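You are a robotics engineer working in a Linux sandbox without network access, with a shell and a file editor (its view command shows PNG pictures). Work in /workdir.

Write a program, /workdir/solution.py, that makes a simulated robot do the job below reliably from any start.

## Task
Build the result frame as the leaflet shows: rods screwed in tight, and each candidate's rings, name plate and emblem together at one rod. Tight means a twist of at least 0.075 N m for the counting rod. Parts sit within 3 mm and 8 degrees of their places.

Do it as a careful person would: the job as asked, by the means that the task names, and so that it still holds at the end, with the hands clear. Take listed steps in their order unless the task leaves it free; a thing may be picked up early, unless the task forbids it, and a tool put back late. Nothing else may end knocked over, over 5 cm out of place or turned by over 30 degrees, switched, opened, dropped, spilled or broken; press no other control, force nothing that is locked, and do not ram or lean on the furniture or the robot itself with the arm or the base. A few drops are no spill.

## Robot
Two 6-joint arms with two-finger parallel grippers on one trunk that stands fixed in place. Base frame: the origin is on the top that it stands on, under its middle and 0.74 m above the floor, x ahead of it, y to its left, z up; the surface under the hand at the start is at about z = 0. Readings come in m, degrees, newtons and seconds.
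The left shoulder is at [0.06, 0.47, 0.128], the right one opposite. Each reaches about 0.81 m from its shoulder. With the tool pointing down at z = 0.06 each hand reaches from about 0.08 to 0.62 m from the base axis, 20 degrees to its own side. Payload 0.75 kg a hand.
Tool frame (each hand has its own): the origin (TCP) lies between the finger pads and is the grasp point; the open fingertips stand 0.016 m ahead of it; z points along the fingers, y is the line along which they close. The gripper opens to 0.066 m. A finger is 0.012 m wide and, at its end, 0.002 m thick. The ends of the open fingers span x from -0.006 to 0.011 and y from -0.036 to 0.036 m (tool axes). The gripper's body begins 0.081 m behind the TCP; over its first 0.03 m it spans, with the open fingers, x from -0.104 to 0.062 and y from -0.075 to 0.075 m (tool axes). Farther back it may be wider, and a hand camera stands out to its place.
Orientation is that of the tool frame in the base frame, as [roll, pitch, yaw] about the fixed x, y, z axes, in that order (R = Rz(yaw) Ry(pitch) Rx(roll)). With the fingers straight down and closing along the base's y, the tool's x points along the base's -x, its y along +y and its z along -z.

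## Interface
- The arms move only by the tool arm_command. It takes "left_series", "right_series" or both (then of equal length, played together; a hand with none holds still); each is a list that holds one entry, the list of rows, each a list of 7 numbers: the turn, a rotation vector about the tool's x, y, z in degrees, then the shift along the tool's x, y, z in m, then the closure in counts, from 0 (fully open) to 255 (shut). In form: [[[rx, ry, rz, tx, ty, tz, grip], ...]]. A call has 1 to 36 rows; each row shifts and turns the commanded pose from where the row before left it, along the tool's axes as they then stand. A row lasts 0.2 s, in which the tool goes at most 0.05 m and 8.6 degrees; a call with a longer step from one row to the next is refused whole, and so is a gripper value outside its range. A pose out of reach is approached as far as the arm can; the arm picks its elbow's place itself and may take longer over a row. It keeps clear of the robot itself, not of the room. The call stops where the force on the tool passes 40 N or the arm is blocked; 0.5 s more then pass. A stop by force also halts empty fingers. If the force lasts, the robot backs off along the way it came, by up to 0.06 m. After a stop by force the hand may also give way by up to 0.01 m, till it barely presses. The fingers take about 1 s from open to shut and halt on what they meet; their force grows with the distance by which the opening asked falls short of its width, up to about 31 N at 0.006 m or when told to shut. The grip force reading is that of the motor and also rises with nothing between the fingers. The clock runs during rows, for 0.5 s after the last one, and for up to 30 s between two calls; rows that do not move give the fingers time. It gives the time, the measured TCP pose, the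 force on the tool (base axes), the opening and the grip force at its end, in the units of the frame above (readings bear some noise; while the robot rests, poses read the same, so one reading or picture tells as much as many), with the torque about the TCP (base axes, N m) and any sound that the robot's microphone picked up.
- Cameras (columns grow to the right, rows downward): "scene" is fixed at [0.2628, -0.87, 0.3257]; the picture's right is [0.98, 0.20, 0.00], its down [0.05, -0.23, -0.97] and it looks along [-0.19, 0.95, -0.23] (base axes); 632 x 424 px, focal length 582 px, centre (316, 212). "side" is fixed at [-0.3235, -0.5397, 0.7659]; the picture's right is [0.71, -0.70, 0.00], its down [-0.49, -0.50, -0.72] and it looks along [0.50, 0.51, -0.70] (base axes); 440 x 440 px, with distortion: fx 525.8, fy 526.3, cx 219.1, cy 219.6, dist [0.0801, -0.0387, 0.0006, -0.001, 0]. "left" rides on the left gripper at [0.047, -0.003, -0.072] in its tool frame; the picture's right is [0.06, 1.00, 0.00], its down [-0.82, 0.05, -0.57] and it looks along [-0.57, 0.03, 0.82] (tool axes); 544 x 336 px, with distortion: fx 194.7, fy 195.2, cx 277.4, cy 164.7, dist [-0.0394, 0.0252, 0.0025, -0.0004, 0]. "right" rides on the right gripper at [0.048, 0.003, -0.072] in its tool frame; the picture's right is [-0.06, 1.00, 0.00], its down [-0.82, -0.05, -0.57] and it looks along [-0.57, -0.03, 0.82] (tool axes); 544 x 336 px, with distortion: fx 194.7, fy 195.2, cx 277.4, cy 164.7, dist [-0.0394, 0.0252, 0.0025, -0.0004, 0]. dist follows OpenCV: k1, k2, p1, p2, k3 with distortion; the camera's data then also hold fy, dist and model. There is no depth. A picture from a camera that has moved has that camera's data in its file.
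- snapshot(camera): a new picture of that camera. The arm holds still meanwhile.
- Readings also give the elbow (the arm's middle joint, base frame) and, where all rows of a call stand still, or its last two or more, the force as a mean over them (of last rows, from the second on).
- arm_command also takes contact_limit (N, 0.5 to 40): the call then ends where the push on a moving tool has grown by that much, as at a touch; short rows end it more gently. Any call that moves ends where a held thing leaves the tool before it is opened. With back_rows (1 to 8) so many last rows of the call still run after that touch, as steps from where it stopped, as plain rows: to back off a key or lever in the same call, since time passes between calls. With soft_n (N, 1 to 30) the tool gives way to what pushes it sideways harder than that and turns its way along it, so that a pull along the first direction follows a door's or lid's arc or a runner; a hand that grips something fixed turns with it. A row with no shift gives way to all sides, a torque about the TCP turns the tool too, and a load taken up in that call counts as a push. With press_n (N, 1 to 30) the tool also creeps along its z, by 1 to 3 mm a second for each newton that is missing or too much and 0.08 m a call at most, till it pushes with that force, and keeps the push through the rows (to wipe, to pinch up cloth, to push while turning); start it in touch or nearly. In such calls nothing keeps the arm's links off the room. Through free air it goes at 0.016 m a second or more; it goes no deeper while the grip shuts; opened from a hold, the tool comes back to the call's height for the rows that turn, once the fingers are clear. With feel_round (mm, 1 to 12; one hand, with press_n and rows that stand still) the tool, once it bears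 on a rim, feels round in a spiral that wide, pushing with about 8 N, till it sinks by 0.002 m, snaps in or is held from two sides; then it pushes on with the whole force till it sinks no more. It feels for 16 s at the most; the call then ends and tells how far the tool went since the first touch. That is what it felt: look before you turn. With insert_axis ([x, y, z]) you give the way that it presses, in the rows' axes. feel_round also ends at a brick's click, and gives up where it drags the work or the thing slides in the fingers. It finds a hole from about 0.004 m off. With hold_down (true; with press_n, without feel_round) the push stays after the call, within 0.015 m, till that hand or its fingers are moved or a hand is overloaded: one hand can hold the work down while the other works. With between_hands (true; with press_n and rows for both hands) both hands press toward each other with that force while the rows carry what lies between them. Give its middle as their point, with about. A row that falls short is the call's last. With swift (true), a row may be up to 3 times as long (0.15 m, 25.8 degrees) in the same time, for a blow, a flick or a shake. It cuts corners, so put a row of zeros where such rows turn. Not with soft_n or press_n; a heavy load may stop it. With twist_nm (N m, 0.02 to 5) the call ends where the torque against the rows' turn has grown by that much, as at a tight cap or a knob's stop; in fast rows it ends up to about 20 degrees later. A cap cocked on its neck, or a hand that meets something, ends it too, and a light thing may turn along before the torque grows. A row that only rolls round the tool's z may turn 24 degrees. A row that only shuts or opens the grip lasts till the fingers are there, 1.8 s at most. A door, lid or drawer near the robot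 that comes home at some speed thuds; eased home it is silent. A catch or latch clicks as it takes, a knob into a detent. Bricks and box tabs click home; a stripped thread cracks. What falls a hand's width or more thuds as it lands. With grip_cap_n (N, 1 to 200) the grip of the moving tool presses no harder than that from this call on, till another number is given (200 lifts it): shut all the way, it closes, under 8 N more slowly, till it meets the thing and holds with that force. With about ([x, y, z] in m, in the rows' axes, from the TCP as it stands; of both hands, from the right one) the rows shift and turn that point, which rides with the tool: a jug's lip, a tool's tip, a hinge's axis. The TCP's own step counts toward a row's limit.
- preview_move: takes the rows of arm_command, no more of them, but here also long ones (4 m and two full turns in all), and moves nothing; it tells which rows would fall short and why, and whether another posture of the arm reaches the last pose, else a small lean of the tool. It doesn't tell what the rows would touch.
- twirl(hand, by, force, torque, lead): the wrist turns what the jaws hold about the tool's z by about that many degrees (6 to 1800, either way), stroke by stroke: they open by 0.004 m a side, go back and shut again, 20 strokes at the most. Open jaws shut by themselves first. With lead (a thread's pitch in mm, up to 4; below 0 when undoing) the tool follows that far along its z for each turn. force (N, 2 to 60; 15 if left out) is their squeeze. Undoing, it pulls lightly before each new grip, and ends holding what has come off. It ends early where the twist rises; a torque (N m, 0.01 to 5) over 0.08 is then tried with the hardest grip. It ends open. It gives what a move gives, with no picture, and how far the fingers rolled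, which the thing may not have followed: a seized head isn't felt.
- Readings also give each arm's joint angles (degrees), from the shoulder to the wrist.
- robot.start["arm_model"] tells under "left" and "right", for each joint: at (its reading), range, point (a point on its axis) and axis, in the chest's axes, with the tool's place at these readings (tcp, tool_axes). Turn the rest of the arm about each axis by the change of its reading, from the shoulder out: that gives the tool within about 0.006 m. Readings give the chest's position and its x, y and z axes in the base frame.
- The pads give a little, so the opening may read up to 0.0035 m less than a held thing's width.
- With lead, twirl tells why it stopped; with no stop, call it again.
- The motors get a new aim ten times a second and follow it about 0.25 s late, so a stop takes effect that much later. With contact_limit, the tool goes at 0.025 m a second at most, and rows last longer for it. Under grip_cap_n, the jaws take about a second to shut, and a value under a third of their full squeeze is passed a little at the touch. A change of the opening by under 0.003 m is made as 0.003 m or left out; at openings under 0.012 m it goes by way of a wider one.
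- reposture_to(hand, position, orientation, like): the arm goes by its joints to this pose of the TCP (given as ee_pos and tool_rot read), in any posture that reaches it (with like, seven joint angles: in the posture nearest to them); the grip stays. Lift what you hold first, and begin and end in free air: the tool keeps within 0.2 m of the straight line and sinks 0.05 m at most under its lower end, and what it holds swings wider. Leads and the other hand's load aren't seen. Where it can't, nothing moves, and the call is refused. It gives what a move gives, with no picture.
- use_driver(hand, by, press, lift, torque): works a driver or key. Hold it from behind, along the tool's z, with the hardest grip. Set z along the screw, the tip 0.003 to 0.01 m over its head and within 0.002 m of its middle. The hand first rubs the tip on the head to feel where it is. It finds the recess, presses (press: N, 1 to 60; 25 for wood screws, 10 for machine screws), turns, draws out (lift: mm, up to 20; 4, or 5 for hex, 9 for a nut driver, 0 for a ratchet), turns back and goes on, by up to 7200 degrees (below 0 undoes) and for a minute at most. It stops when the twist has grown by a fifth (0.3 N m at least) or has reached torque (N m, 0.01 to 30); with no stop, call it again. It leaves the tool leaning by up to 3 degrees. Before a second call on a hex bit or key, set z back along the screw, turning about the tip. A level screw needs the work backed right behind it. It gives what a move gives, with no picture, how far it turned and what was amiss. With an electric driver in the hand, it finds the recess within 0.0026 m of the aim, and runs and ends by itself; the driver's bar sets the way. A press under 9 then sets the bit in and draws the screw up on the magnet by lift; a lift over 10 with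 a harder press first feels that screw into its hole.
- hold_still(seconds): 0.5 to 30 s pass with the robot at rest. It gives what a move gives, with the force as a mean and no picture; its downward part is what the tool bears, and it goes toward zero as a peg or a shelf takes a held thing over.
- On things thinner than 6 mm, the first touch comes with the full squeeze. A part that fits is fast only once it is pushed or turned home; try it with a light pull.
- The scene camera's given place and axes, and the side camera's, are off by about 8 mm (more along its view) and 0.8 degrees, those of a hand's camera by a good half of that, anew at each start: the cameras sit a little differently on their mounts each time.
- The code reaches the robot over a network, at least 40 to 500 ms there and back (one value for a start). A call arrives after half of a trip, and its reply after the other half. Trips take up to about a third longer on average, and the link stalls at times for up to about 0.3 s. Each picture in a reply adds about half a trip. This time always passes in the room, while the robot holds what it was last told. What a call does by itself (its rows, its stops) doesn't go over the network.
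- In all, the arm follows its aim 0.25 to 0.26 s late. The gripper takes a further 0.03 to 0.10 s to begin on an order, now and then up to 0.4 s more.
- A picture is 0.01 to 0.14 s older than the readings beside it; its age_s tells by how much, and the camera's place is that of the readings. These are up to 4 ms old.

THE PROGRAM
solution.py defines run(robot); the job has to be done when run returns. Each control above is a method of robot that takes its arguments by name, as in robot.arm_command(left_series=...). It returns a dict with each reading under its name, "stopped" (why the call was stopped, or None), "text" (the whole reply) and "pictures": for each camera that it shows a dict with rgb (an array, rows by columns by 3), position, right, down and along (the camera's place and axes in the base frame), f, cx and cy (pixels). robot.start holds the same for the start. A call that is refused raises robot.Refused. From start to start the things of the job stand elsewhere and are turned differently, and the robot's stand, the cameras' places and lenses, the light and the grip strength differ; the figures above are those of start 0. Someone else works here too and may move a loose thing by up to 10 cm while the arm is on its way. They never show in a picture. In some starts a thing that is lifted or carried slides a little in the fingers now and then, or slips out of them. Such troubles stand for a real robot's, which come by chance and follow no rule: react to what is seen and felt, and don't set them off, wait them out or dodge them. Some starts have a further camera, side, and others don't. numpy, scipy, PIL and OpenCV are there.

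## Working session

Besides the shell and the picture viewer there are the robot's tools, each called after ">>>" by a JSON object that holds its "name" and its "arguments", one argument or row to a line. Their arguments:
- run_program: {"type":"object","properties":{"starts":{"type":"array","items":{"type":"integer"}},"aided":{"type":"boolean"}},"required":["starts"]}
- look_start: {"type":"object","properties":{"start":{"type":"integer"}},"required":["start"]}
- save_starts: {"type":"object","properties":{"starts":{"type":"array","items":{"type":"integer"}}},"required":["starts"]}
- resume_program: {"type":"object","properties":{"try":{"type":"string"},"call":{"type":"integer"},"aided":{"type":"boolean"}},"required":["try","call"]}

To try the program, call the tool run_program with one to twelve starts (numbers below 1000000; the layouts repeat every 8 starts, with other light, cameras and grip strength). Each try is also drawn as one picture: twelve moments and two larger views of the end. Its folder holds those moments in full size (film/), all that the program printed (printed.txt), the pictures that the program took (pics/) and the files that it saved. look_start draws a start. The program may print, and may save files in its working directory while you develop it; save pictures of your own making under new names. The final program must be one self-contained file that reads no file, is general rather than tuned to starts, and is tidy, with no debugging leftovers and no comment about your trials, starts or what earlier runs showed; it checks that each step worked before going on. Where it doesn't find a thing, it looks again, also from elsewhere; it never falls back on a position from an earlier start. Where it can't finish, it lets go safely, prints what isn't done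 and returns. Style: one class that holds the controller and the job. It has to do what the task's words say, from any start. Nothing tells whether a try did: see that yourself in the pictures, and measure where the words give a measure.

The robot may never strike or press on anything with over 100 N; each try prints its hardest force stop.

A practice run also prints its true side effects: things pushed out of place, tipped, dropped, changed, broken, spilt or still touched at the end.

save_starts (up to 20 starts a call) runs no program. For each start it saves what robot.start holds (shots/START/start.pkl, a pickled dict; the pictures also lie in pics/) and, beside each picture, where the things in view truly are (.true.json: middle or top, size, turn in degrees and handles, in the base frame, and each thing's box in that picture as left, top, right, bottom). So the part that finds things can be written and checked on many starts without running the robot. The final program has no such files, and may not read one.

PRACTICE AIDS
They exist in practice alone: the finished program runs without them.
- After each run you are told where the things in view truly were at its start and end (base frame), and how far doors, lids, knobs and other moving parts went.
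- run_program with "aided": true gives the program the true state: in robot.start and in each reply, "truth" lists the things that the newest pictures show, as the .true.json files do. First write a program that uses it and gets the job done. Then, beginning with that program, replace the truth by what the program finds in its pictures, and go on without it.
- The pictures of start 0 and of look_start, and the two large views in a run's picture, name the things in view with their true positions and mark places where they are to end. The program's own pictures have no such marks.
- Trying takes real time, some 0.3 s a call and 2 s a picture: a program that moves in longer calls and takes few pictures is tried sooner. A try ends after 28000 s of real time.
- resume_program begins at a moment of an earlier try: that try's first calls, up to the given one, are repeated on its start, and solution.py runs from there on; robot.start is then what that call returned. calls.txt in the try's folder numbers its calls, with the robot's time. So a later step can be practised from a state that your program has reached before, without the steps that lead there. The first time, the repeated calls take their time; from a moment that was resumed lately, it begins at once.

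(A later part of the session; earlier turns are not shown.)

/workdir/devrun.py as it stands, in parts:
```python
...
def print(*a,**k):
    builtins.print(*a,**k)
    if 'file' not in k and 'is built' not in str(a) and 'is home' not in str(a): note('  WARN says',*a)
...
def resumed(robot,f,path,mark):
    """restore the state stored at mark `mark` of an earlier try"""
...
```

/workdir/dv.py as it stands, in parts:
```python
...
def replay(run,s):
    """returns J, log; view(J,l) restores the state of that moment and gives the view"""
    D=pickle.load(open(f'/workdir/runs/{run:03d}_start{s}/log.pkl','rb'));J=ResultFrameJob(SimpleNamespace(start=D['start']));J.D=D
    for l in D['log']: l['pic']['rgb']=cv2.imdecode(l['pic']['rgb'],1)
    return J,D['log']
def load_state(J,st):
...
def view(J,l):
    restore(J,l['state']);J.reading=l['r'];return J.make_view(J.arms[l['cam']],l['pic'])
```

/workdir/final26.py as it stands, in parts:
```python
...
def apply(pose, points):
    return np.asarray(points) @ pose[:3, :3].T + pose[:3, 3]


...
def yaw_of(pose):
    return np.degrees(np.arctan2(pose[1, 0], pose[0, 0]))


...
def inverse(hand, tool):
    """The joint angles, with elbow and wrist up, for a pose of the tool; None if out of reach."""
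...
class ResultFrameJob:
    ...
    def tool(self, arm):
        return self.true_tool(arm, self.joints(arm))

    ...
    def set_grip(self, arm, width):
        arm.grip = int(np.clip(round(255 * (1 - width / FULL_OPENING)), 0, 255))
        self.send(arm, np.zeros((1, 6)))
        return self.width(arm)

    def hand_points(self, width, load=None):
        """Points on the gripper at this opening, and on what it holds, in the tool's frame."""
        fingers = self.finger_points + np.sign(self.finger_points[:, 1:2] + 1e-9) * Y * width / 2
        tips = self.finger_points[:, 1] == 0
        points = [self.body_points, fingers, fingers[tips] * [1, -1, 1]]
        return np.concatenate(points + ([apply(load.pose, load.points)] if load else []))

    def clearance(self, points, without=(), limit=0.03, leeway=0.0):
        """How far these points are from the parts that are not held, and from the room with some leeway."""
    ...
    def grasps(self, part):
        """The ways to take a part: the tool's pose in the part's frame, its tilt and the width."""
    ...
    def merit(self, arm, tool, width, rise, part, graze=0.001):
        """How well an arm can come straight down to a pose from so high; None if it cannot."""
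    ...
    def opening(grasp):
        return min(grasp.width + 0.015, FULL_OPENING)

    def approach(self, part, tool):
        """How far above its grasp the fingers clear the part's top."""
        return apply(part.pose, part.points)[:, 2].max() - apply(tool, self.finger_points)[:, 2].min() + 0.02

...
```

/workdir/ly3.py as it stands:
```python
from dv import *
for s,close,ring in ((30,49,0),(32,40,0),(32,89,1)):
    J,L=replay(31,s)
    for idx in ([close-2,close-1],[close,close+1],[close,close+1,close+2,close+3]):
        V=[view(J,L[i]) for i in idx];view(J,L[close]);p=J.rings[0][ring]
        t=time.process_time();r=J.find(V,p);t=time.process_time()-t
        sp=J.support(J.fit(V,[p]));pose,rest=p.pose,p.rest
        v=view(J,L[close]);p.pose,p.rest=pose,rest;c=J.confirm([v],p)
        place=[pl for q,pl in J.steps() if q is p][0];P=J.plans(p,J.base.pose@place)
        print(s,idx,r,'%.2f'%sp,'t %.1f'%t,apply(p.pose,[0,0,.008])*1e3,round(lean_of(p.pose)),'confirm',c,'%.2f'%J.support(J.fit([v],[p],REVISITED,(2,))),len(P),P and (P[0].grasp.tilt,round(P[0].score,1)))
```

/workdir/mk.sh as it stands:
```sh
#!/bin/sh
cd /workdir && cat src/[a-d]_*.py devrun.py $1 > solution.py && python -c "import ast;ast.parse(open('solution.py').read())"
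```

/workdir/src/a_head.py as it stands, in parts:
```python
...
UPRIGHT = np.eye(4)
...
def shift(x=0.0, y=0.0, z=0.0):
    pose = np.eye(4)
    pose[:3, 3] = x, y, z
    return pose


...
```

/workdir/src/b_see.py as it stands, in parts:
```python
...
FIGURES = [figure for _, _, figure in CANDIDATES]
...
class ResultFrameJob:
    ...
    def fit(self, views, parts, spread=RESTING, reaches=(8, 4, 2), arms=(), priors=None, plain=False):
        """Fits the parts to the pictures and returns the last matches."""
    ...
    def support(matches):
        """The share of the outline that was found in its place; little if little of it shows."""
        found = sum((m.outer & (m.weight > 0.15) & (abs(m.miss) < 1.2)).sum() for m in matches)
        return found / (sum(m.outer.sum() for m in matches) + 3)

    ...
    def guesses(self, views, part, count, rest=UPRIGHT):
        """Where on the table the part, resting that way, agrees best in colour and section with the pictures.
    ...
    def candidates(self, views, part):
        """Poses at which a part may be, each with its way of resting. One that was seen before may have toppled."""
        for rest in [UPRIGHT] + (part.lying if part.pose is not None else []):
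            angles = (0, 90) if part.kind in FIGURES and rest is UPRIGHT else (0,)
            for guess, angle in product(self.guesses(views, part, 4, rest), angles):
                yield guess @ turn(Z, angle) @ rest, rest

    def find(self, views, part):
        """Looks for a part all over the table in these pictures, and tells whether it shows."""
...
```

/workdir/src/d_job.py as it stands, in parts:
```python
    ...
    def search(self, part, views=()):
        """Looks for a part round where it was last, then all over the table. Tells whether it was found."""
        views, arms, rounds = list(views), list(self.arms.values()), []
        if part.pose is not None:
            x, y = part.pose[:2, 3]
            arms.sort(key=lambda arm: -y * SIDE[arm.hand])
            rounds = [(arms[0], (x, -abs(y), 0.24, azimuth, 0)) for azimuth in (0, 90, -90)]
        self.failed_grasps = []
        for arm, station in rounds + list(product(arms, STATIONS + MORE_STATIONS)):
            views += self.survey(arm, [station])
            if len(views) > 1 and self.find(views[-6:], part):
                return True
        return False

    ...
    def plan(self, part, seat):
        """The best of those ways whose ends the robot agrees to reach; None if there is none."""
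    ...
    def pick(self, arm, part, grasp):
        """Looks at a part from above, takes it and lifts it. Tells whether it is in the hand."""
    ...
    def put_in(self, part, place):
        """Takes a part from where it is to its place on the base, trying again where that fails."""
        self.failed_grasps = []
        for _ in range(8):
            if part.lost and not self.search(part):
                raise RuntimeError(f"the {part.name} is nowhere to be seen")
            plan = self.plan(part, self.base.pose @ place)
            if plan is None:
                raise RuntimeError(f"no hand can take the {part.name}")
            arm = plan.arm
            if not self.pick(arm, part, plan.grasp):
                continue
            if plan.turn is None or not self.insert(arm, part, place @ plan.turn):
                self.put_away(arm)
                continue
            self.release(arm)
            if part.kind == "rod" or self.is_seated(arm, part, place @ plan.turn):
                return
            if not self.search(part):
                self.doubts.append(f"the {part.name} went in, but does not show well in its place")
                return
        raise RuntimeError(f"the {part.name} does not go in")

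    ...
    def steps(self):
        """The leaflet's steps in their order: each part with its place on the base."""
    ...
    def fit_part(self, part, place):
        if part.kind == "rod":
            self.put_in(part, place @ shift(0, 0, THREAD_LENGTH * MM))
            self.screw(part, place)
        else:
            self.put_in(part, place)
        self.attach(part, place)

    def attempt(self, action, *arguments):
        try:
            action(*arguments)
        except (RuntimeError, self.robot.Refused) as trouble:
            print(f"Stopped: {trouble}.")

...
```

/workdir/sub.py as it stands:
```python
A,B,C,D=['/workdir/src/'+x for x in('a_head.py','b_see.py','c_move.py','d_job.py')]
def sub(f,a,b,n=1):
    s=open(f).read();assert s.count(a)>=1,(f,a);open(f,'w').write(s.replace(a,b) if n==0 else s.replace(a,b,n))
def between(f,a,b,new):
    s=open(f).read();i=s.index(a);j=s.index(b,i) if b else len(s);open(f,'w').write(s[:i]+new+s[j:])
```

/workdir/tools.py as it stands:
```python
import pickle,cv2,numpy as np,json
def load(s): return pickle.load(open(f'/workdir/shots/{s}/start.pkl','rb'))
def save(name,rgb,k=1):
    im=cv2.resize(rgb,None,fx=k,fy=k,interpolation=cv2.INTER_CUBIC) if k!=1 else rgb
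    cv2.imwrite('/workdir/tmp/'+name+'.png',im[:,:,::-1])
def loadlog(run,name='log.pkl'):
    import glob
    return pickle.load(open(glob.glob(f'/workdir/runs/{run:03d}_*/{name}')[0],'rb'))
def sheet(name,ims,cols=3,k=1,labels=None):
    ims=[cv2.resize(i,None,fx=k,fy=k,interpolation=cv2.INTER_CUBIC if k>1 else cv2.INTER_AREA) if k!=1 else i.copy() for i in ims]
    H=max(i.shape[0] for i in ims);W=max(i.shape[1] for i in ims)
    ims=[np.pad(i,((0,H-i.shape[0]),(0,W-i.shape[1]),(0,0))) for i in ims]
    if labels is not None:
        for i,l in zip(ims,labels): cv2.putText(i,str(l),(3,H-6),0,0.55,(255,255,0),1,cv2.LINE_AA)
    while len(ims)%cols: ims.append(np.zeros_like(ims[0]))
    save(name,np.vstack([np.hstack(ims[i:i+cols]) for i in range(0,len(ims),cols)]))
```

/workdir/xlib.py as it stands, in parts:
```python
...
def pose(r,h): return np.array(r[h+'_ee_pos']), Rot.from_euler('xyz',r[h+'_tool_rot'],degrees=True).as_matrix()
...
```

```bash
cd /workdir && grep -n "put away" runs/031_start32/notes.txt runs/031_start30/notes.txt; cat > x13.py <<'EOF'
def each(J):
    part,place=J.steps()[4];part.lost=True;part.pose=shift(*J.tool(J.arms['left'])[:2,3]);J.set_grip(J.arms['left'],.057)
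    J.steps()[3][0].lost=True
    for (part,_),(_,place) in zip(J.steps()[3:5][::-1],J.steps()[8:10]):
        try: J.fit_part(part,place)
        except RuntimeError as e:
            print(e)
            for a in J.arms.values(): J.attempt(J.clear_hand,a)
def run(robot):
    resumed(robot,each,'031_start32',4);raise KeyError('dev')
EOF
./mk.sh x13.py
```

```text
runs/031_start32/notes.txt:8:    WARN put away None call 56
runs/031_start32/notes.txt:18:    WARN put away None call 78
runs/031_start32/notes.txt:36:    WARN put away None call 128
runs/031_start32/notes.txt:43:    WARN put away None call 158
runs/031_start32/notes.txt:60:    WARN put away None call 204
runs/031_start32/notes.txt:111:    WARN put away None call 344
runs/031_start30/notes.txt:8:    WARN put away None call 55
runs/031_start30/notes.txt:26:    WARN put away None call 111
runs/031_start30/notes.txt:43:    WARN put away None call 165
runs/031_start30/notes.txt:61:    WARN put away None call 220
runs/031_start30/notes.txt:112:    WARN put away None call 371
```

>>> {"name": "resume_program", "arguments": {
  "try": "031_start32",
  "call": 344
}}

```text
start 32: the program crashed; ended at 855 s after 47 calls; force stops 0; side effects: none; picture: runs/032_start32/film.png
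truly, at the start (base frame, m): frame base middle [0.18, 0.013, 0.019], turned -89.0 degrees; vote ring middle [0.306, 0.227, 0.008], turned -76.0 degrees; vote ring middle [0.306, 0.299, 0.008], turned -100.0 degrees; vote ring middle [0.26, 0.369, 0.008], turned -105.0 degrees; vote ring middle [0.313, 0.455, 0.008], turned -73.0 degrees; vote ring middle [0.061, 0.147, 0.008], turned -91.0 degrees; name plate middle [-0.007, -0.097, 0.015], turned -74.0 degrees; star emblem middle [0.154, -0.224, 0.032], turned -78.0 degrees; vote ring middle [0.187, 0.228, 0.008], turned -57.0 degrees; vote ring middle [0.173, 0.385, 0.008], turned -88.0 degrees; vote ring middle [0.019, 0.228, 0.008], turned -87.0 degrees; name plate middle [0.025, -0.231, 0.015], turned -56.0 degrees; tree emblem middle [0.087, -0.261, 0.031], turned -91.0 degrees; vote ring middle [0.026, 0.294, 0.008], turned -114.0 degrees; vote ring middle [0.108, 0.31, 0.008], turned -80.0 degrees; name plate middle [0.094, -0.331, 0.015], turned -73.0 degrees
truly, at the end (base frame, m): 
no hand can take the yellow ring
Traceback (most recent call last):
  File "solution.py", line 1640, in run
    resumed(robot,each,'031_start32',4);raise KeyError('dev')
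                                        ^^^^^^^^^^^^^^^^^^^^^
KeyError: 'dev'
```

```bash
cd /workdir && cp final26.py solution.py; cut -c1-150 runs/032_start32/notes.txt; cat > ly1.py <<'EOF'
from dv import *
J,L=replay(32,32)
view(J,L[-1]);load_state(J,J.D['end']);p=J.rings[0][0]
print(p.pose[:3,3]*1e3,p.pose[:3,2],[r.pose[:3,3] for r in J.rings[1]])
arm=J.arms['left']
for g in J.grasps(p):
    tool=p.pose@g.pose
    st=J.merit(arm,tool,J.opening(g),J.approach(p,tool),p);q=inverse(arm.hand,tool);pts=apply(tool,J.hand_points(J.opening(g)))
    if g.tilt==0: print(' ',g.tilt,round(yaw_of(tool)),st,None if q is None else q.round(),'clr %.4f'%J.clearance(pts,[p]))
print(len(L))
EOF
python ly1.py
```

```text
[0] yellow ring call 325 t 776
    SEARCH yellow ring True 2 pics (array([318.8, 280.1,  11.7]), 36)
  plan left  tilt 0 w 42 az -66 -74 score 12.4 at [318.8 280.1  11.7] call 332
    #2 ring  0.92 [ 0.2 -0.3 -0.   0.   0.  -0.3]
    #4 held 0.85 [-1.2  0.3  0.1 -0.   3.6  0. ] slid 
    #4 base  0.84 [ 0.1 -0.3  0.1  0.   0.   0.1]
    press  n 9 end [ 0.2  0.2 -6.3]
    lowered  [ 1.1 -0.3  1. ] 40.6
    #5 held 0.87 [-0.3  0.1  0.2 -0.  -0.  -0. ]  
    entered 103.7
    #6 seated   1 0.83 [ 0.   0.4  0.  -0.  -0.   0. ]
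[1] yellow ring call 365 t 837
    SEARCH yellow ring True 2 pics (array([186.4, 260.5,   8. ]), 24)
  no plan
  WARN says no hand can take the yellow ring
END done 3 cpu 13.2 sim 854.7 pics 9
[186.41  260.53    8.006] [-0.407  0.008  0.914] [array([0.192, 0.23 , 0.   ]), array([0.023, 0.229, 0.   ]), array([0.176, 0.386, 0.   ])]
  0 -1 None [  60.   -7.  140.    0.   47. -121.] clr -0.0053
  0 179 None [ 59.  -7. 140.   0.  47.  58.] clr -0.0053
9
```

```bash
cd /workdir && cat > ed9.py <<'EOF'
from sub import *
sub(B,'''            angles = (0, 90) if part.kind in FIGURES and rest is UPRIGHT else (0,)
            for guess, angle in product(self.guesses(views, part, 4, rest), angles):
''','''            # The sections tell little of the way an emblem faces or a ring leans.
            if rest is UPRIGHT:
                angles = (0, 90) if part.kind in FIGURES else (0,)
            else:
                angles = range(0, 360, 60) if part.kind == "ring" else (0,)
            for guess, angle in product(self.guesses(views, part, 4, rest), angles):
''')
sub(D,'''        self.failed_grasps = []
        for _ in range(8):
''','''        self.failed_grasps, blocked = [], False
        for _ in range(8):
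''')
sub(D,'''            if plan is None:
                raise RuntimeError(f"no hand can take the {part.name}")
            arm = plan.arm
            if not self.pick(arm, part, plan.grasp):
                continue
''','''            if plan is None and blocked:
                raise RuntimeError(f"no hand can take the {part.name}")
            part.lost = blocked = plan is None
            if blocked or not self.pick(plan.arm, part, plan.grasp):
                continue
            arm = plan.arm
''')
EOF
python ed9.py; sed -i 's/for s,close,ring in .*/for s,close,ring in ((30,49,0),(32,40,0),(32,89,1)):/' ly3.py; python ly3.py; cat > ly4.py <<'EOF'
from dv import *
J,L=replay(32,32);V=[view(J,L[i]) for i in (7,8)];p=J.rings[0][0]
t=time.process_time();print(J.find(V,p),p.pose[:3,3],p.pose[:3,2],J.support(J.fit(V,[p])),time.process_time()-t)
EOF
python ly4.py
```

```text
30 [47, 48] True 0.93 t 5.0 [305.937 271.861  15.315] 24 confirm False 0.67 39 (0, np.float64(13.2))
30 [49, 50] True 0.78 t 4.7 [307.044 270.481  16.844] 30 confirm True 0.87 39 (0, np.float64(12.7))
30 [49, 50, 51, 52] True 0.83 t 8.2 [306.979 270.492  16.853] 30 confirm True 0.85 39 (0, np.float64(12.7))
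32 [38, 39] True 0.81 t 5.3 [182.029 260.526  15.419] 24 confirm True 0.62 0 []
32 [40, 41] True 0.95 t 5.0 [182.506 260.679  18.201] 36 confirm True 0.94 72 (0, np.float64(13.5))
32 [40, 41, 42, 43] True 0.95 t 9.1 [182.582 260.49   16.959] 30 confirm True 0.94 75 (0, np.float64(13.6))
32 [87, 88] True 0.87 t 4.4 [320.388 277.197  15.315] 24 confirm False 0.43 166 (0, np.float64(17.8))
32 [89, 90] True 0.94 t 4.3 [320.894 275.798  18.178] 36 confirm True 0.93 130 (0, np.float64(19.6))
32 [89, 90, 91, 92] True 0.94 t 7.2 [320.881 275.794  18.171] 36 confirm True 0.93 130 (0, np.float64(19.6))
True [0.183 0.257 0.008] [-0.068  0.401  0.914] 0.8545454545454545 4.893156653
```

```bash
cd /workdir; cat xfull.py; ./mk.sh xfull.py; cat sm.py
```

```text
def run(robot): devwrap(robot,lambda J:J.build())
"""sm.py RUN [start [step...]] : summary of a run's notes"""
import sys,glob,re
run=int(sys.argv[1]);st=sys.argv[2] if len(sys.argv)>2 else '*';want=sys.argv[3:]
for f in sorted(glob.glob(f'/workdir/runs/{run:03d}_start{st}/notes.txt'),key=lambda f:int(re.findall(r'start(\d+)',f)[0])):
    T=re.sub(r' +',' ',open(f).read()).replace('[ ','[').replace('-0. ','0 ').replace('0. ','0 ');B=re.split(r'\n(?=\[\d+\] )','\n'+T)
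    if want:
        for b in B:
            if b and b.split(']')[0][1:] in want or (b is B[0] and 'h' in want): print('\n'.join(l[:150] for l in b.split('\n')))
        continue
    o=[];odd=[]
    for b in B:
        m=re.match(r'\[(\d+)\] (.*?) call',b);n=len(re.findall(r'^ press',b,re.M))
        if m: o.append(f"{n}"+('' if b.count(' plan ')==1 else f"p{b.count(' plan ')}")+('|' if m[1] in('2','7','10','12','15','16') else ''))
        for l in b.split('\n'):
            if re.search('FAIL|NOT |SEARCH|!!|Error|no plan|RELAY|WARN',l): odd.append((f'[{m[1]}]' if m else '')+l[:95].replace(' [0 0 0 0 0 0.]','').replace(' [0 0 0 0 0 -0.]',''))
    sc=re.findall(r'screw (.*)',T)
    print(f.split('/')[3][4:],' '.join(o),(re.findall(r'END (.*)',T) or ['running'])[0],'\n    screw',' ; '.join(sc))
    for l in odd[:12]: print('   ',l)
```

>>> {"name": "run_program", "arguments": {
  "starts": [66,67,68,69,70,71,72,73,74,75,76,77]
}}

```text
start 66: the program ran to its end; ended at 1669 s after 1303 calls; force stops 0; side effects: none; picture: runs/033_start66/film.png
truly, at the start (base frame, m): frame base middle [0.128, 0.036, 0.019], turned -95.0 degrees; vote ring middle [0.275, 0.158, 0.008], turned -98.0 degrees; vote ring middle [0.256, 0.268, 0.008], turned -101.0 degrees; vote ring middle [0.261, 0.377, 0.008], turned -76.0 degrees; vote ring middle [0.223, 0.486, 0.008], turned -125.0 degrees; vote ring middle [0.182, 0.236, 0.008], turned -86.0 degrees; name plate middle [0.112, -0.159, 0.015], turned -113.0 degrees; star emblem middle [0.169, -0.166, 0.032], turned -100.0 degrees; vote ring middle [0.19, 0.3, 0.008], turned -86.0 degrees; vote ring middle [0.181, 0.373, 0.008], turned -78.0 degrees; vote ring middle [0.11, 0.227, 0.008], turned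 -85.0 degrees; name plate middle [-0.012, -0.176, 0.015], turned -95.0 degrees; tree emblem middle [0.162, -0.27, 0.031], turned -88.0 degrees; vote ring middle [0.083, 0.303, 0.008], turned -84.0 degrees; vote ring middle [0.014, 0.252, 0.008], turned -104.0 degrees; name plate middle [0.006, -0.339, 0.015], turned -51.0 degrees
truly, at the end (base frame, m): frame base middle [0.127, 0.04, 0.019], turned -95.0 degrees; vote ring middle [0.156, 0.122, 0.038], turned -128.0 degrees; vote ring middle [0.156, 0.122, 0.07], turned -137.0 degrees; vote ring middle [0.156, 0.123, 0.086], turned -122.0 degrees; vote ring middle [0.156, 0.122, 0.102], turned 146.0 degrees; vote ring middle [0.156, 0.122, 0.054], turned -107.0 degrees; name plate middle [0.101, 0.128, 0.045], turned -96.0 degrees; star emblem middle [0.156, 0.123, 0.175], turned -96.0 degrees; vote ring middle [0.148, 0.037, 0.038], turned -88.0 degrees; vote ring middle [0.148, 0.038, 0.07], turned -111.0 degrees; vote ring middle [0.148, 0.037, 0.054], turned -81.0 degrees; name plate middle [0.094, 0.043, 0.045], turned -95.0 degrees; tree emblem middle [0.148, 0.039, 0.174], turned -96.0 degrees; vote ring middle [0.139, -0.047, 0.038], turned -131.0 degrees; vote ring middle [0.14, -0.047, 0.054], turned -67.0 degrees; name plate middle [0.085, -0.042, 0.045], turned 84.0 degrees
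A rod is home with a twist of 0.135 N m.
A rod is home with a twist of 0.116 N m.
A rod is home with a twist of 0.106 N m.
The result frame is built.

start 67: the program ran to its end; ended at 1665 s after 1272 calls; force stops 0; side effects: none; picture: runs/033_start67/film.png
truly, at the start (base frame, m): frame base middle [0.151, 0.031, 0.019], turned -83.0 degrees; vote ring middle [0.273, 0.214, 0.008], turned -107.0 degrees; vote ring middle [0.303, 0.297, 0.008], turned -77.0 degrees; vote ring middle [0.319, 0.367, 0.008], turned -86.0 degrees; vote ring middle [0.259, 0.473, 0.008], turned -100.0 degrees; vote ring middle [0.176, 0.217, 0.008], turned -80.0 degrees; name plate middle [0.04, -0.189, 0.015], turned -126.0 degrees; star emblem middle [0.106, -0.205, 0.032], turned -103.0 degrees; vote ring middle [0.225, 0.295, 0.008], turned -118.0 degrees; vote ring middle [0.217, 0.386, 0.008], turned -78.0 degrees; vote ring middle [0.03, 0.092, 0.008], turned -55.0 degrees; name plate middle [0.051, -0.282, 0.015], turned -53.0 degrees; tree emblem middle [0.16, -0.25, 0.031], turned -121.0 degrees; vote ring middle [-0.005, 0.171, 0.008], turned -87.0 degrees; vote ring middle [-0.001, 0.28, 0.008], turned -113.0 degrees; name plate middle [-0.011, -0.261, 0.015], turned -86.0 degrees
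truly, at the end (base frame, m): frame base middle [0.15, 0.033, 0.019], turned -86.0 degrees; vote ring middle [0.165, 0.118, 0.038], turned -127.0 degrees; vote ring middle [0.165, 0.119, 0.086], turned -113.0 degrees; vote ring middle [0.165, 0.118, 0.07], turned -141.0 degrees; vote ring middle [0.165, 0.118, 0.102], turned -180.0 degrees; vote ring middle [0.166, 0.119, 0.054], turned -86.0 degrees; name plate middle [0.111, 0.115, 0.045], turned -86.0 degrees; star emblem middle [0.165, 0.118, 0.175], turned -87.0 degrees; vote ring middle [0.171, 0.034, 0.038], turned 171.0 degrees; vote ring middle [0.17, 0.033, 0.07], turned -120.0 degrees; vote ring middle [0.171, 0.034, 0.054], turned 53.0 degrees; name plate middle [0.116, 0.03, 0.045], turned -87.0 degrees; tree emblem middle [0.171, 0.033, 0.174], turned -87.0 degrees; vote ring middle [0.176, -0.051, 0.038], turned -42.0 degrees; vote ring middle [0.176, -0.051, 0.054], turned -145.0 degrees; name plate middle [0.121, -0.054, 0.045], turned -87.0 degrees
A rod is home with a twist of 0.124 N m.
A rod is home with a twist of 0.138 N m.
A rod is home with a twist of 0.127 N m.
The result frame is built.

start 68: the program ran to its end; ended at 1845 s after 1433 calls; force stops 0; side effects: none; picture: runs/033_start68/film.png
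truly, at the start (base frame, m): frame base middle [0.143, 0.022, 0.019], turned -99.0 degrees; vote ring middle [0.25, 0.21, 0.008], turned -91.0 degrees; vote ring middle [0.254, 0.307, 0.008], turned -91.0 degrees; vote ring middle [0.254, 0.371, 0.008], turned -74.0 degrees; vote ring middle [0.35, 0.463, 0.008], turned -102.0 degrees; vote ring middle [0.178, 0.225, 0.008], turned -85.0 degrees; name plate middle [-0.002, -0.121, 0.015], turned -120.0 degrees; star emblem middle [0.21, -0.164, 0.032], turned -91.0 degrees; vote ring middle [0.188, 0.304, 0.008], turned -96.0 degrees; vote ring middle [0.18, 0.368, 0.008], turned -107.0 degrees; vote ring middle [-0.008, 0.165, 0.008], turned -74.0 degrees; name plate middle [0.045, -0.283, 0.015], turned -99.0 degrees; tree emblem middle [0.183, -0.267, 0.031], turned -101.0 degrees; vote ring middle [0.11, 0.21, 0.008], turned -81.0 degrees; vote ring middle [0.02, 0.314, 0.008], turned -115.0 degrees; name plate middle [-0.012, -0.322, 0.015], turned -96.0 degrees
truly, at the end (base frame, m): frame base middle [0.139, 0.016, 0.019], turned -101.0 degrees; vote ring middle [0.176, 0.095, 0.038], turned -114.0 degrees; vote ring middle [0.175, 0.095, 0.086], turned -129.0 degrees; vote ring middle [0.176, 0.096, 0.102], turned -141.0 degrees; vote ring middle [0.176, 0.096, 0.07], turned -169.0 degrees; vote ring middle [0.176, 0.096, 0.054], turned -86.0 degrees; name plate middle [0.122, 0.107, 0.045], turned -101.0 degrees; star emblem middle [0.176, 0.097, 0.175], turned -101.0 degrees; vote ring middle [0.159, 0.013, 0.038], turned -121.0 degrees; vote ring middle [0.159, 0.013, 0.07], turned -173.0 degrees; vote ring middle [0.159, 0.012, 0.054], turned -56.0 degrees; name plate middle [0.105, 0.023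, 0.045], turned -101.0 degrees; tree emblem middle [0.158, 0.013, 0.174], turned -101.0 degrees; vote ring middle [0.143, -0.071, 0.038], turned -57.0 degrees; vote ring middle [0.143, -0.071, 0.054], turned 152.0 degrees; name plate middle [0.089, -0.06, 0.045], turned 79.0 degrees
A rod is home with a twist of 0.104 N m.
A rod is home with a twist of 0.095 N m.
A rod is home with a twist of 0.114 N m.
The yellow ring does not show where it was.
The result frame is built.

start 69: the program ran to its end; ended at 1734 s after 1255 calls; force stops 0; side effects: none; picture: runs/033_start69/film.png
truly, at the start (base frame, m): frame base middle [0.147, 0.033, 0.019], turned -86.0 degrees; vote ring middle [0.332, 0.116, 0.008], turned -90.0 degrees; vote ring middle [0.281, 0.287, 0.008], turned -60.0 degrees; vote ring middle [0.312, 0.37, 0.008], turned -75.0 degrees; vote ring middle [0.202, 0.491, 0.008], turned -122.0 degrees; vote ring middle [0.18, 0.231, 0.008], turned -73.0 degrees; name plate middle [-0.008, -0.113, 0.015], turned -65.0 degrees; star emblem middle [0.179, -0.221, 0.032], turned -76.0 degrees; vote ring middle [0.185, 0.296, 0.008], turned -90.0 degrees; vote ring middle [0.171, 0.392, 0.008], turned -100.0 degrees; vote ring middle [0.048, 0.242, 0.008], turned -104.0 degrees; name plate middle [0.015, -0.218, 0.015], turned -120.0 degrees; tree emblem middle [0.119, -0.237, 0.031], turned -75.0 degrees; vote ring middle [0.114, 0.31, 0.008], turned -84.0 degrees; vote ring middle [0.001, 0.332, 0.008], turned -60.0 degrees; name plate middle [0.113, -0.325, 0.015], turned -120.0 degrees
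truly, at the end (base frame, m): frame base middle [0.144, 0.035, 0.019], turned -88.0 degrees; vote ring middle [0.162, 0.121, 0.038], turned -138.0 degrees; vote ring middle [0.162, 0.121, 0.07], turned -95.0 degrees; vote ring middle [0.162, 0.121, 0.054], turned -127.0 degrees; vote ring middle [0.161, 0.121, 0.102], turned 163.0 degrees; vote ring middle [0.161, 0.121, 0.086], turned -90.0 degrees; name plate middle [0.107, 0.119, 0.045], turned -88.0 degrees; star emblem middle [0.161, 0.121, 0.175], turned 92.0 degrees; vote ring middle [0.165, 0.037, 0.054], turned -102.0 degrees; vote ring middle [0.165, 0.036, 0.07], turned 178.0 degrees; vote ring middle [0.164, 0.036, 0.038], turned -43.0 degrees; name plate middle [0.11, 0.034, 0.045], turned -88.0 degrees; tree emblem middle [0.164, 0.036, 0.174], turned -87.0 degrees; vote ring middle [0.168, -0.049, 0.038], turned -131.0 degrees; vote ring middle [0.168, -0.048, 0.054], turned 64.0 degrees; name plate middle [0.113, -0.05, 0.045], turned -88.0 degrees
A rod is home with a twist of 0.132 N m.
A rod is home with a twist of 0.131 N m.
A rod is home with a twist of 0.151 N m.
The green ring does not show where it was.
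The result frame is built.

start 70: the program ran to its end; ended at 1851 s after 1293 calls; force stops 0; side effects: none; picture: runs/033_start70/film.png
truly, at the start (base frame, m): frame base middle [0.149, 0.046, 0.019], turned -90.0 degrees; vote ring middle [0.267, 0.205, 0.008], turned -91.0 degrees; vote ring middle [0.27, 0.277, 0.008], turned -64.0 degrees; vote ring middle [0.348, 0.369, 0.008], turned -122.0 degrees; vote ring middle [0.251, 0.48, 0.008], turned -118.0 degrees; vote ring middle [0.185, 0.226, 0.008], turned -91.0 degrees; name plate middle [0.01, -0.095, 0.015], turned -94.0 degrees; star emblem middle [0.187, -0.183, 0.032], turned -99.0 degrees; vote ring middle [0.176, 0.305, 0.008], turned -99.0 degrees; vote ring middle [0.226, 0.396, 0.008], turned -82.0 degrees; vote ring middle [0.037, 0.172, 0.008], turned -79.0 degrees; name plate middle [0.079, -0.153, 0.015], turned -127.0 degrees; tree emblem middle [0.035, -0.256, 0.031], turned -97.0 degrees; vote ring middle [-0.001, 0.289, 0.008], turned -76.0 degrees; vote ring middle [0.078, 0.24, 0.008], turned -112.0 degrees; name plate middle [0.195, -0.412, 0.015], turned -93.0 degrees
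truly, at the end (base frame, m): frame base middle [0.148, 0.049, 0.019], turned -92.0 degrees; vote ring middle [0.171, 0.133, 0.07], turned -104.0 degrees; vote ring middle [0.171, 0.133, 0.086], turned -94.0 degrees; vote ring middle [0.171, 0.133, 0.054], turned -179.0 degrees; vote ring middle [0.172, 0.133, 0.102], turned 172.0 degrees; vote ring middle [0.171, 0.132, 0.038], turned -96.0 degrees; name plate middle [0.117, 0.136, 0.045], turned -92.0 degrees; star emblem middle [0.17, 0.133, 0.175], turned -92.0 degrees; vote ring middle [0.168, 0.049, 0.054], turned -123.0 degrees; vote ring middle [0.168, 0.049, 0.07], turned -131.0 degrees; vote ring middle [0.168, 0.048, 0.038], turned -62.0 degrees; name plate middle [0.114, 0.05, 0.045], turned -92.0 degrees; tree emblem middle [0.167, 0.048, 0.174], turned -92.0 degrees; vote ring middle [0.165, -0.037, 0.054], turned -54.0 degrees; vote ring middle [0.165, -0.036, 0.038], turned -92.0 degrees; name plate middle [0.111, -0.035, 0.045], turned -92.0 degrees
A rod is home with a twist of 0.121 N m.
A rod is home with a twist of 0.123 N m.
A rod is home with a twist of 0.111 N m.
The blue ring does not show where it was.
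The result frame is built.

start 71: the program ran to its end; ended at 1678 s after 1283 calls; force stops 0; side effects: none; picture: runs/033_start71/film.png
truly, at the start (base frame, m): frame base middle [0.135, -0.01, 0.019], turned -82.0 degrees; vote ring middle [0.338, 0.166, 0.008], turned -96.0 degrees; vote ring middle [0.33, 0.26, 0.008], turned -102.0 degrees; vote ring middle [0.274, 0.33, 0.008], turned -75.0 degrees; vote ring middle [0.21, 0.423, 0.008], turned -130.0 degrees; vote ring middle [0.264, 0.188, 0.008], turned -76.0 degrees; name plate middle [0.002, -0.134, 0.015], turned -101.0 degrees; star emblem middle [0.159, -0.232, 0.032], turned -66.0 degrees; vote ring middle [0.241, 0.257, 0.008], turned -100.0 degrees; vote ring middle [0.206, 0.339, 0.008], turned -100.0 degrees; vote ring middle [-0.013, 0.113, 0.008], turned -111.0 degrees; name plate middle [0.096, -0.271, 0.015], turned -123.0 degrees; tree emblem middle [0.182, -0.357, 0.031], turned -129.0 degrees; vote ring middle [0.177, 0.215, 0.008], turned -96.0 degrees; vote ring middle [0.088, 0.2, 0.008], turned -76.0 degrees; name plate middle [-0.005, -0.278, 0.015], turned -128.0 degrees
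truly, at the end (base frame, m): frame base middle [0.131, -0.016, 0.019], turned -87.0 degrees; vote ring middle [0.147, 0.07, 0.07], turned -128.0 degrees; vote ring middle [0.147, 0.07, 0.054], turned -142.0 degrees; vote ring middle [0.146, 0.07, 0.086], turned -125.0 degrees; vote ring middle [0.146, 0.07, 0.102], turned 173.0 degrees; vote ring middle [0.146, 0.07, 0.038], turned -102.0 degrees; name plate middle [0.092, 0.067, 0.045], turned -87.0 degrees; star emblem middle [0.146, 0.07, 0.175], turned -87.0 degrees; vote ring middle [0.15, -0.015, 0.038], turned -103.0 degrees; vote ring middle [0.151, -0.015, 0.054], turned -124.0 degrees; vote ring middle [0.151, -0.016, 0.07], turned -91.0 degrees; name plate middle [0.097, -0.017, 0.045], turned 93.0 degrees; tree emblem middle [0.15, -0.014, 0.174], turned -86.0 degrees; vote ring middle [0.156, -0.1, 0.038], turned -81.0 degrees; vote ring middle [0.156, -0.099, 0.054], turned -84.0 degrees; name plate middle [0.102, -0.102, 0.045], turned -87.0 degrees
A rod is home with a twist of 0.137 N m.
A rod is home with a twist of 0.103 N m.
A rod is home with a twist of 0.110 N m.
The result frame is built.

start 72: the program ran to its end; ended at 1943 s after 1340 calls; force stops 0; side effects: none; picture: runs/033_start72/film.png
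truly, at the start (base frame, m): frame base middle [0.18, 0.013, 0.019], turned -89.0 degrees; vote ring middle [0.306, 0.227, 0.008], turned -76.0 degrees; vote ring middle [0.306, 0.299, 0.008], turned -100.0 degrees; vote ring middle [0.26, 0.369, 0.008], turned -105.0 degrees; vote ring middle [0.313, 0.455, 0.008], turned -73.0 degrees; vote ring middle [0.061, 0.147, 0.008], turned -91.0 degrees; name plate middle [-0.007, -0.097, 0.015], turned -74.0 degrees; star emblem middle [0.154, -0.224, 0.032], turned -78.0 degrees; vote ring middle [0.187, 0.228, 0.008], turned -57.0 degrees; vote ring middle [0.173, 0.385, 0.008], turned -88.0 degrees; vote ring middle [0.019, 0.228, 0.008], turned -87.0 degrees; name plate middle [0.025, -0.231, 0.015], turned -56.0 degrees; tree emblem middle [0.087, -0.261, 0.031], turned -91.0 degrees; vote ring middle [0.026, 0.294, 0.008], turned -114.0 degrees; vote ring middle [0.108, 0.31, 0.008], turned -80.0 degrees; name plate middle [0.094, -0.331, 0.015], turned -73.0 degrees
truly, at the end (base frame, m): frame base middle [0.176, 0.012, 0.019], turned -91.0 degrees; vote ring middle [0.198, 0.097, 0.038], turned -105.0 degrees; vote ring middle [0.198, 0.097, 0.07], turned -128.0 degrees; vote ring middle [0.198, 0.097, 0.102], turned -137.0 degrees; vote ring middle [0.198, 0.097, 0.086], turned -138.0 degrees; vote ring middle [0.198, 0.097, 0.054], turned -70.0 degrees; name plate middle [0.144, 0.098, 0.045], turned -91.0 degrees; star emblem middle [0.198, 0.097, 0.175], turned -91.0 degrees; vote ring middle [0.197, 0.012, 0.038], turned -47.0 degrees; vote ring middle [0.197, 0.012, 0.07], turned -68.0 degrees; vote ring middle [0.195, 0.012, 0.054], turned -73.0 degrees; name plate middle [0.142, 0.013, 0.045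], turned -91.0 degrees; tree emblem middle [0.196, 0.012, 0.174], turned -91.0 degrees; vote ring middle [0.195, -0.073, 0.054], turned -11.0 degrees; vote ring middle [0.195, -0.073, 0.038], turned -11.0 degrees; name plate middle [0.141, -0.072, 0.045], turned -91.0 degrees
A rod is home with a twist of 0.103 N m.
A rod is home with a twist of 0.106 N m.
A rod is home with a twist of 0.111 N m.
The result frame is built.

start 73: the program ran to its end; ended at 2037 s after 1327 calls; force stops 0; side effects: none; picture: runs/033_start73/film.png
truly, at the start (base frame, m): frame base middle [0.188, 0.006, 0.019], turned -92.0 degrees; vote ring middle [0.296, 0.204, 0.008], turned -92.0 degrees; vote ring middle [0.284, 0.27, 0.008], turned -74.0 degrees; vote ring middle [0.284, 0.378, 0.008], turned -72.0 degrees; vote ring middle [0.361, 0.425, 0.008], turned -123.0 degrees; vote ring middle [0.213, 0.198, 0.008], turned -102.0 degrees; name plate middle [0.086, -0.166, 0.015], turned -86.0 degrees; star emblem middle [0.182, -0.208, 0.032], turned -78.0 degrees; vote ring middle [0.173, 0.293, 0.008], turned -83.0 degrees; vote ring middle [0.211, 0.386, 0.008], turned -104.0 degrees; vote ring middle [0.077, 0.155, 0.008], turned -89.0 degrees; name plate middle [-0.018, -0.236, 0.015], turned -66.0 degrees; tree emblem middle [0.059, -0.264, 0.031], turned -77.0 degrees; vote ring middle [0.097, 0.231, 0.008], turned -71.0 degrees; vote ring middle [0.01, 0.3, 0.008], turned -123.0 degrees; name plate middle [-0.035, -0.312, 0.015], turned -89.0 degrees
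truly, at the end (base frame, m): frame base middle [0.182, 0.011, 0.019], turned -92.0 degrees; vote ring middle [0.205, 0.094, 0.038], turned -120.0 degrees; vote ring middle [0.205, 0.094, 0.07], turned -107.0 degrees; vote ring middle [0.204, 0.096, 0.102], turned -116.0 degrees; vote ring middle [0.204, 0.095, 0.086], turned 178.0 degrees; vote ring middle [0.205, 0.094, 0.054], turned -120.0 degrees; name plate middle [0.151, 0.096, 0.045], turned -92.0 degrees; star emblem middle [0.205, 0.095, 0.175], turned -92.0 degrees; vote ring middle [0.201, 0.01, 0.054], turned 8.0 degrees; vote ring middle [0.202, 0.011, 0.07], turned -151.0 degrees; vote ring middle [0.202, 0.01, 0.038], turned -104.0 degrees; name plate middle [0.148, 0.012, 0.045], turned -92.0 degrees; tree emblem middle [0.203, 0.01, 0.174], turned -92.0 degrees; vote ring middle [0.199, -0.076, 0.038], turned 13.0 degrees; vote ring middle [0.199, -0.076, 0.054], turned 155.0 degrees; name plate middle [0.145, -0.073, 0.045], turned -92.0 degrees
A rod is home with a twist of 0.106 N m.
A rod is home with a twist of 0.097 N m.
A rod is home with a twist of 0.125 N m.
The green ring does not show where it was.
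The result frame is built.

start 74: the program ran to its end; ended at 1750 s after 1327 calls; force stops 0; side effects: none; picture: runs/033_start74/film.png
truly, at the start (base frame, m): frame base middle [0.128, 0.036, 0.019], turned -95.0 degrees; vote ring middle [0.275, 0.158, 0.008], turned -98.0 degrees; vote ring middle [0.256, 0.268, 0.008], turned -101.0 degrees; vote ring middle [0.261, 0.377, 0.008], turned -76.0 degrees; vote ring middle [0.223, 0.486, 0.008], turned -125.0 degrees; vote ring middle [0.182, 0.236, 0.008], turned -86.0 degrees; name plate middle [0.112, -0.159, 0.015], turned -113.0 degrees; star emblem middle [0.169, -0.166, 0.032], turned -100.0 degrees; vote ring middle [0.19, 0.3, 0.008], turned -86.0 degrees; vote ring middle [0.181, 0.373, 0.008], turned -78.0 degrees; vote ring middle [0.11, 0.227, 0.008], turned -85.0 degrees; name plate middle [-0.012, -0.176, 0.015], turned -95.0 degrees; tree emblem middle [0.162, -0.27, 0.031], turned -88.0 degrees; vote ring middle [0.083, 0.303, 0.008], turned -84.0 degrees; vote ring middle [0.014, 0.252, 0.008], turned -104.0 degrees; name plate middle [0.006, -0.339, 0.015], turned -51.0 degrees
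truly, at the end (base frame, m): frame base middle [0.128, 0.043, 0.019], turned -94.0 degrees; vote ring middle [0.155, 0.126, 0.038], turned -112.0 degrees; vote ring middle [0.155, 0.126, 0.054], turned -125.0 degrees; vote ring middle [0.154, 0.127, 0.102], turned -127.0 degrees; vote ring middle [0.155, 0.126, 0.086], turned 148.0 degrees; vote ring middle [0.154, 0.126, 0.07], turned -100.0 degrees; name plate middle [0.1, 0.13, 0.045], turned -94.0 degrees; star emblem middle [0.154, 0.126, 0.175], turned -94.0 degrees; vote ring middle [0.149, 0.042, 0.054], turned -109.0 degrees; vote ring middle [0.149, 0.042, 0.07], turned -110.0 degrees; vote ring middle [0.148, 0.041, 0.038], turned -145.0 degrees; name plate middle [0.094, 0.045, 0.045], turned -94.0 degrees; tree emblem middle [0.148, 0.041, 0.174], turned -94.0 degrees; vote ring middle [0.142, -0.043, 0.038], turned -123.0 degrees; vote ring middle [0.142, -0.043, 0.054], turned -93.0 degrees; name plate middle [0.089, -0.04, 0.045], turned 86.0 degrees
A rod is home with a twist of 0.140 N m.
A rod is home with a twist of 0.103 N m.
A rod is home with a twist of 0.083 N m.
The result frame is built.

start 75: the program ran to its end; ended at 1892 s after 1239 calls; force stops 0; side effects: none; picture: runs/033_start75/film.png
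truly, at the start (base frame, m): frame base middle [0.151, 0.031, 0.019], turned -83.0 degrees; vote ring middle [0.273, 0.214, 0.008], turned -107.0 degrees; vote ring middle [0.303, 0.297, 0.008], turned -77.0 degrees; vote ring middle [0.319, 0.367, 0.008], turned -86.0 degrees; vote ring middle [0.259, 0.473, 0.008], turned -100.0 degrees; vote ring middle [0.176, 0.217, 0.008], turned -80.0 degrees; name plate middle [0.04, -0.189, 0.015], turned -126.0 degrees; star emblem middle [0.106, -0.205, 0.032], turned -103.0 degrees; vote ring middle [0.225, 0.295, 0.008], turned -118.0 degrees; vote ring middle [0.217, 0.386, 0.008], turned -78.0 degrees; vote ring middle [0.03, 0.092, 0.008], turned -55.0 degrees; name plate middle [0.051, -0.282, 0.015], turned -53.0 degrees; tree emblem middle [0.16, -0.25, 0.031], turned -121.0 degrees; vote ring middle [-0.005, 0.171, 0.008], turned -87.0 degrees; vote ring middle [-0.001, 0.28, 0.008], turned -113.0 degrees; name plate middle [-0.011, -0.261, 0.015], turned -86.0 degrees
truly, at the end (base frame, m): frame base middle [0.149, 0.032, 0.019], turned -85.0 degrees; vote ring middle [0.162, 0.117, 0.038], turned -124.0 degrees; vote ring middle [0.161, 0.118, 0.086], turned -122.0 degrees; vote ring middle [0.161, 0.118, 0.07], turned -129.0 degrees; vote ring middle [0.162, 0.118, 0.102], turned -175.0 degrees; vote ring middle [0.161, 0.117, 0.054], turned -84.0 degrees; name plate middle [0.107, 0.113, 0.045], turned -85.0 degrees; star emblem middle [0.161, 0.118, 0.175], turned -85.0 degrees; vote ring middle [0.169, 0.034, 0.054], turned -141.0 degrees; vote ring middle [0.17, 0.034, 0.07], turned -121.0 degrees; vote ring middle [0.17, 0.034, 0.038], turned 10.0 degrees; name plate middle [0.115, 0.028,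 0.045], turned -85.0 degrees; tree emblem middle [0.17, 0.034, 0.174], turned -85.0 degrees; vote ring middle [0.177, -0.052, 0.038], turned -48.0 degrees; vote ring middle [0.176, -0.051, 0.054], turned -159.0 degrees; name plate middle [0.123, -0.056, 0.045], turned -85.0 degrees
A rod is home with a twist of 0.118 N m.
A rod is home with a twist of 0.078 N m.
A rod is home with a twist of 0.104 N m.
The yellow ring does not show where it was.
The result frame is built.

start 76: the program ran to its end; ended at 1616 s after 1290 calls; force stops 0; side effects: none; picture: runs/033_start76/film.png
truly, at the start (base frame, m): frame base middle [0.143, 0.022, 0.019], turned -99.0 degrees; vote ring middle [0.25, 0.21, 0.008], turned -91.0 degrees; vote ring middle [0.254, 0.307, 0.008], turned -91.0 degrees; vote ring middle [0.254, 0.371, 0.008], turned -74.0 degrees; vote ring middle [0.35, 0.463, 0.008], turned -102.0 degrees; vote ring middle [0.178, 0.225, 0.008], turned -85.0 degrees; name plate middle [-0.002, -0.121, 0.015], turned -120.0 degrees; star emblem middle [0.21, -0.164, 0.032], turned -91.0 degrees; vote ring middle [0.188, 0.304, 0.008], turned -96.0 degrees; vote ring middle [0.18, 0.368, 0.008], turned -107.0 degrees; vote ring middle [-0.008, 0.165, 0.008], turned -74.0 degrees; name plate middle [0.045, -0.283, 0.015], turned -99.0 degrees; tree emblem middle [0.183, -0.267, 0.031], turned -101.0 degrees; vote ring middle [0.11, 0.21, 0.008], turned -81.0 degrees; vote ring middle [0.02, 0.314, 0.008], turned -115.0 degrees; name plate middle [-0.012, -0.322, 0.015], turned -96.0 degrees
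truly, at the end (base frame, m): frame base middle [0.145, 0.036, 0.019], turned -96.0 degrees; vote ring middle [0.174, 0.117, 0.038], turned -104.0 degrees; vote ring middle [0.175, 0.118, 0.07], turned -119.0 degrees; vote ring middle [0.174, 0.118, 0.102], turned -134.0 degrees; vote ring middle [0.174, 0.118, 0.086], turned -174.0 degrees; vote ring middle [0.173, 0.119, 0.054], turned -88.0 degrees; name plate middle [0.12, 0.124, 0.045], turned -96.0 degrees; star emblem middle [0.174, 0.117, 0.175], turned -96.0 degrees; vote ring middle [0.166, 0.034, 0.038], turned -116.0 degrees; vote ring middle [0.165, 0.033, 0.07], turned -144.0 degrees; vote ring middle [0.166, 0.034, 0.054], turned -48.0 degrees; name plate middle [0.111, 0.039, 0.045], turned -96.0 degrees; tree emblem middle [0.165, 0.033, 0.174], turned -96.0 degrees; vote ring middle [0.157, -0.051, 0.038], turned -80.0 degrees; vote ring middle [0.156, -0.05, 0.054], turned 41.0 degrees; name plate middle [0.102, -0.045, 0.045], turned 84.0 degrees
A rod is home with a twist of 0.119 N m.
A rod is home with a twist of 0.101 N m.
A rod is home with a twist of 0.075 N m.
The yellow ring does not show where it was.
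The result frame is built.

start 77: the program ran to its end; ended at 1546 s after 1293 calls; force stops 0; side effects: none; picture: runs/033_start77/film.png
truly, at the start (base frame, m): frame base middle [0.147, 0.033, 0.019], turned -86.0 degrees; vote ring middle [0.332, 0.116, 0.008], turned -90.0 degrees; vote ring middle [0.281, 0.287, 0.008], turned -60.0 degrees; vote ring middle [0.312, 0.37, 0.008], turned -75.0 degrees; vote ring middle [0.202, 0.491, 0.008], turned -122.0 degrees; vote ring middle [0.18, 0.231, 0.008], turned -73.0 degrees; name plate middle [-0.008, -0.113, 0.015], turned -65.0 degrees; star emblem middle [0.179, -0.221, 0.032], turned -76.0 degrees; vote ring middle [0.185, 0.296, 0.008], turned -90.0 degrees; vote ring middle [0.171, 0.392, 0.008], turned -100.0 degrees; vote ring middle [0.048, 0.242, 0.008], turned -104.0 degrees; name plate middle [0.015, -0.218, 0.015], turned -120.0 degrees; tree emblem middle [0.119, -0.237, 0.031], turned -75.0 degrees; vote ring middle [0.114, 0.31, 0.008], turned -84.0 degrees; vote ring middle [0.001, 0.332, 0.008], turned -60.0 degrees; name plate middle [0.113, -0.325, 0.015], turned -120.0 degrees
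truly, at the end (base frame, m): frame base middle [0.147, 0.043, 0.019], turned -87.0 degrees; vote ring middle [0.164, 0.129, 0.07], turned -104.0 degrees; vote ring middle [0.164, 0.129, 0.086], turned -99.0 degrees; vote ring middle [0.164, 0.128, 0.054], turned -116.0 degrees; vote ring middle [0.164, 0.129, 0.102], turned 156.0 degrees; vote ring middle [0.164, 0.129, 0.038], turned -79.0 degrees; name plate middle [0.109, 0.127, 0.045], turned -87.0 degrees; star emblem middle [0.164, 0.129, 0.175], turned -87.0 degrees; vote ring middle [0.168, 0.044, 0.038], turned -91.0 degrees; vote ring middle [0.168, 0.044, 0.07], turned -106.0 degrees; vote ring middle [0.168, 0.044, 0.054], turned -92.0 degrees; name plate middle [0.114, 0.042, 0.045], turned -88.0 degrees; tree emblem middle [0.168, 0.044, 0.174], turned -88.0 degrees; vote ring middle [0.172, -0.041, 0.038], turned -133.0 degrees; vote ring middle [0.172, -0.042, 0.054], turned 75.0 degrees; name plate middle [0.118, -0.044, 0.045], turned -87.0 degrees
A rod is home with a twist of 0.111 N m.
A rod is home with a twist of 0.105 N m.
A rod is home with a twist of 0.114 N m.
The result frame is built.
```

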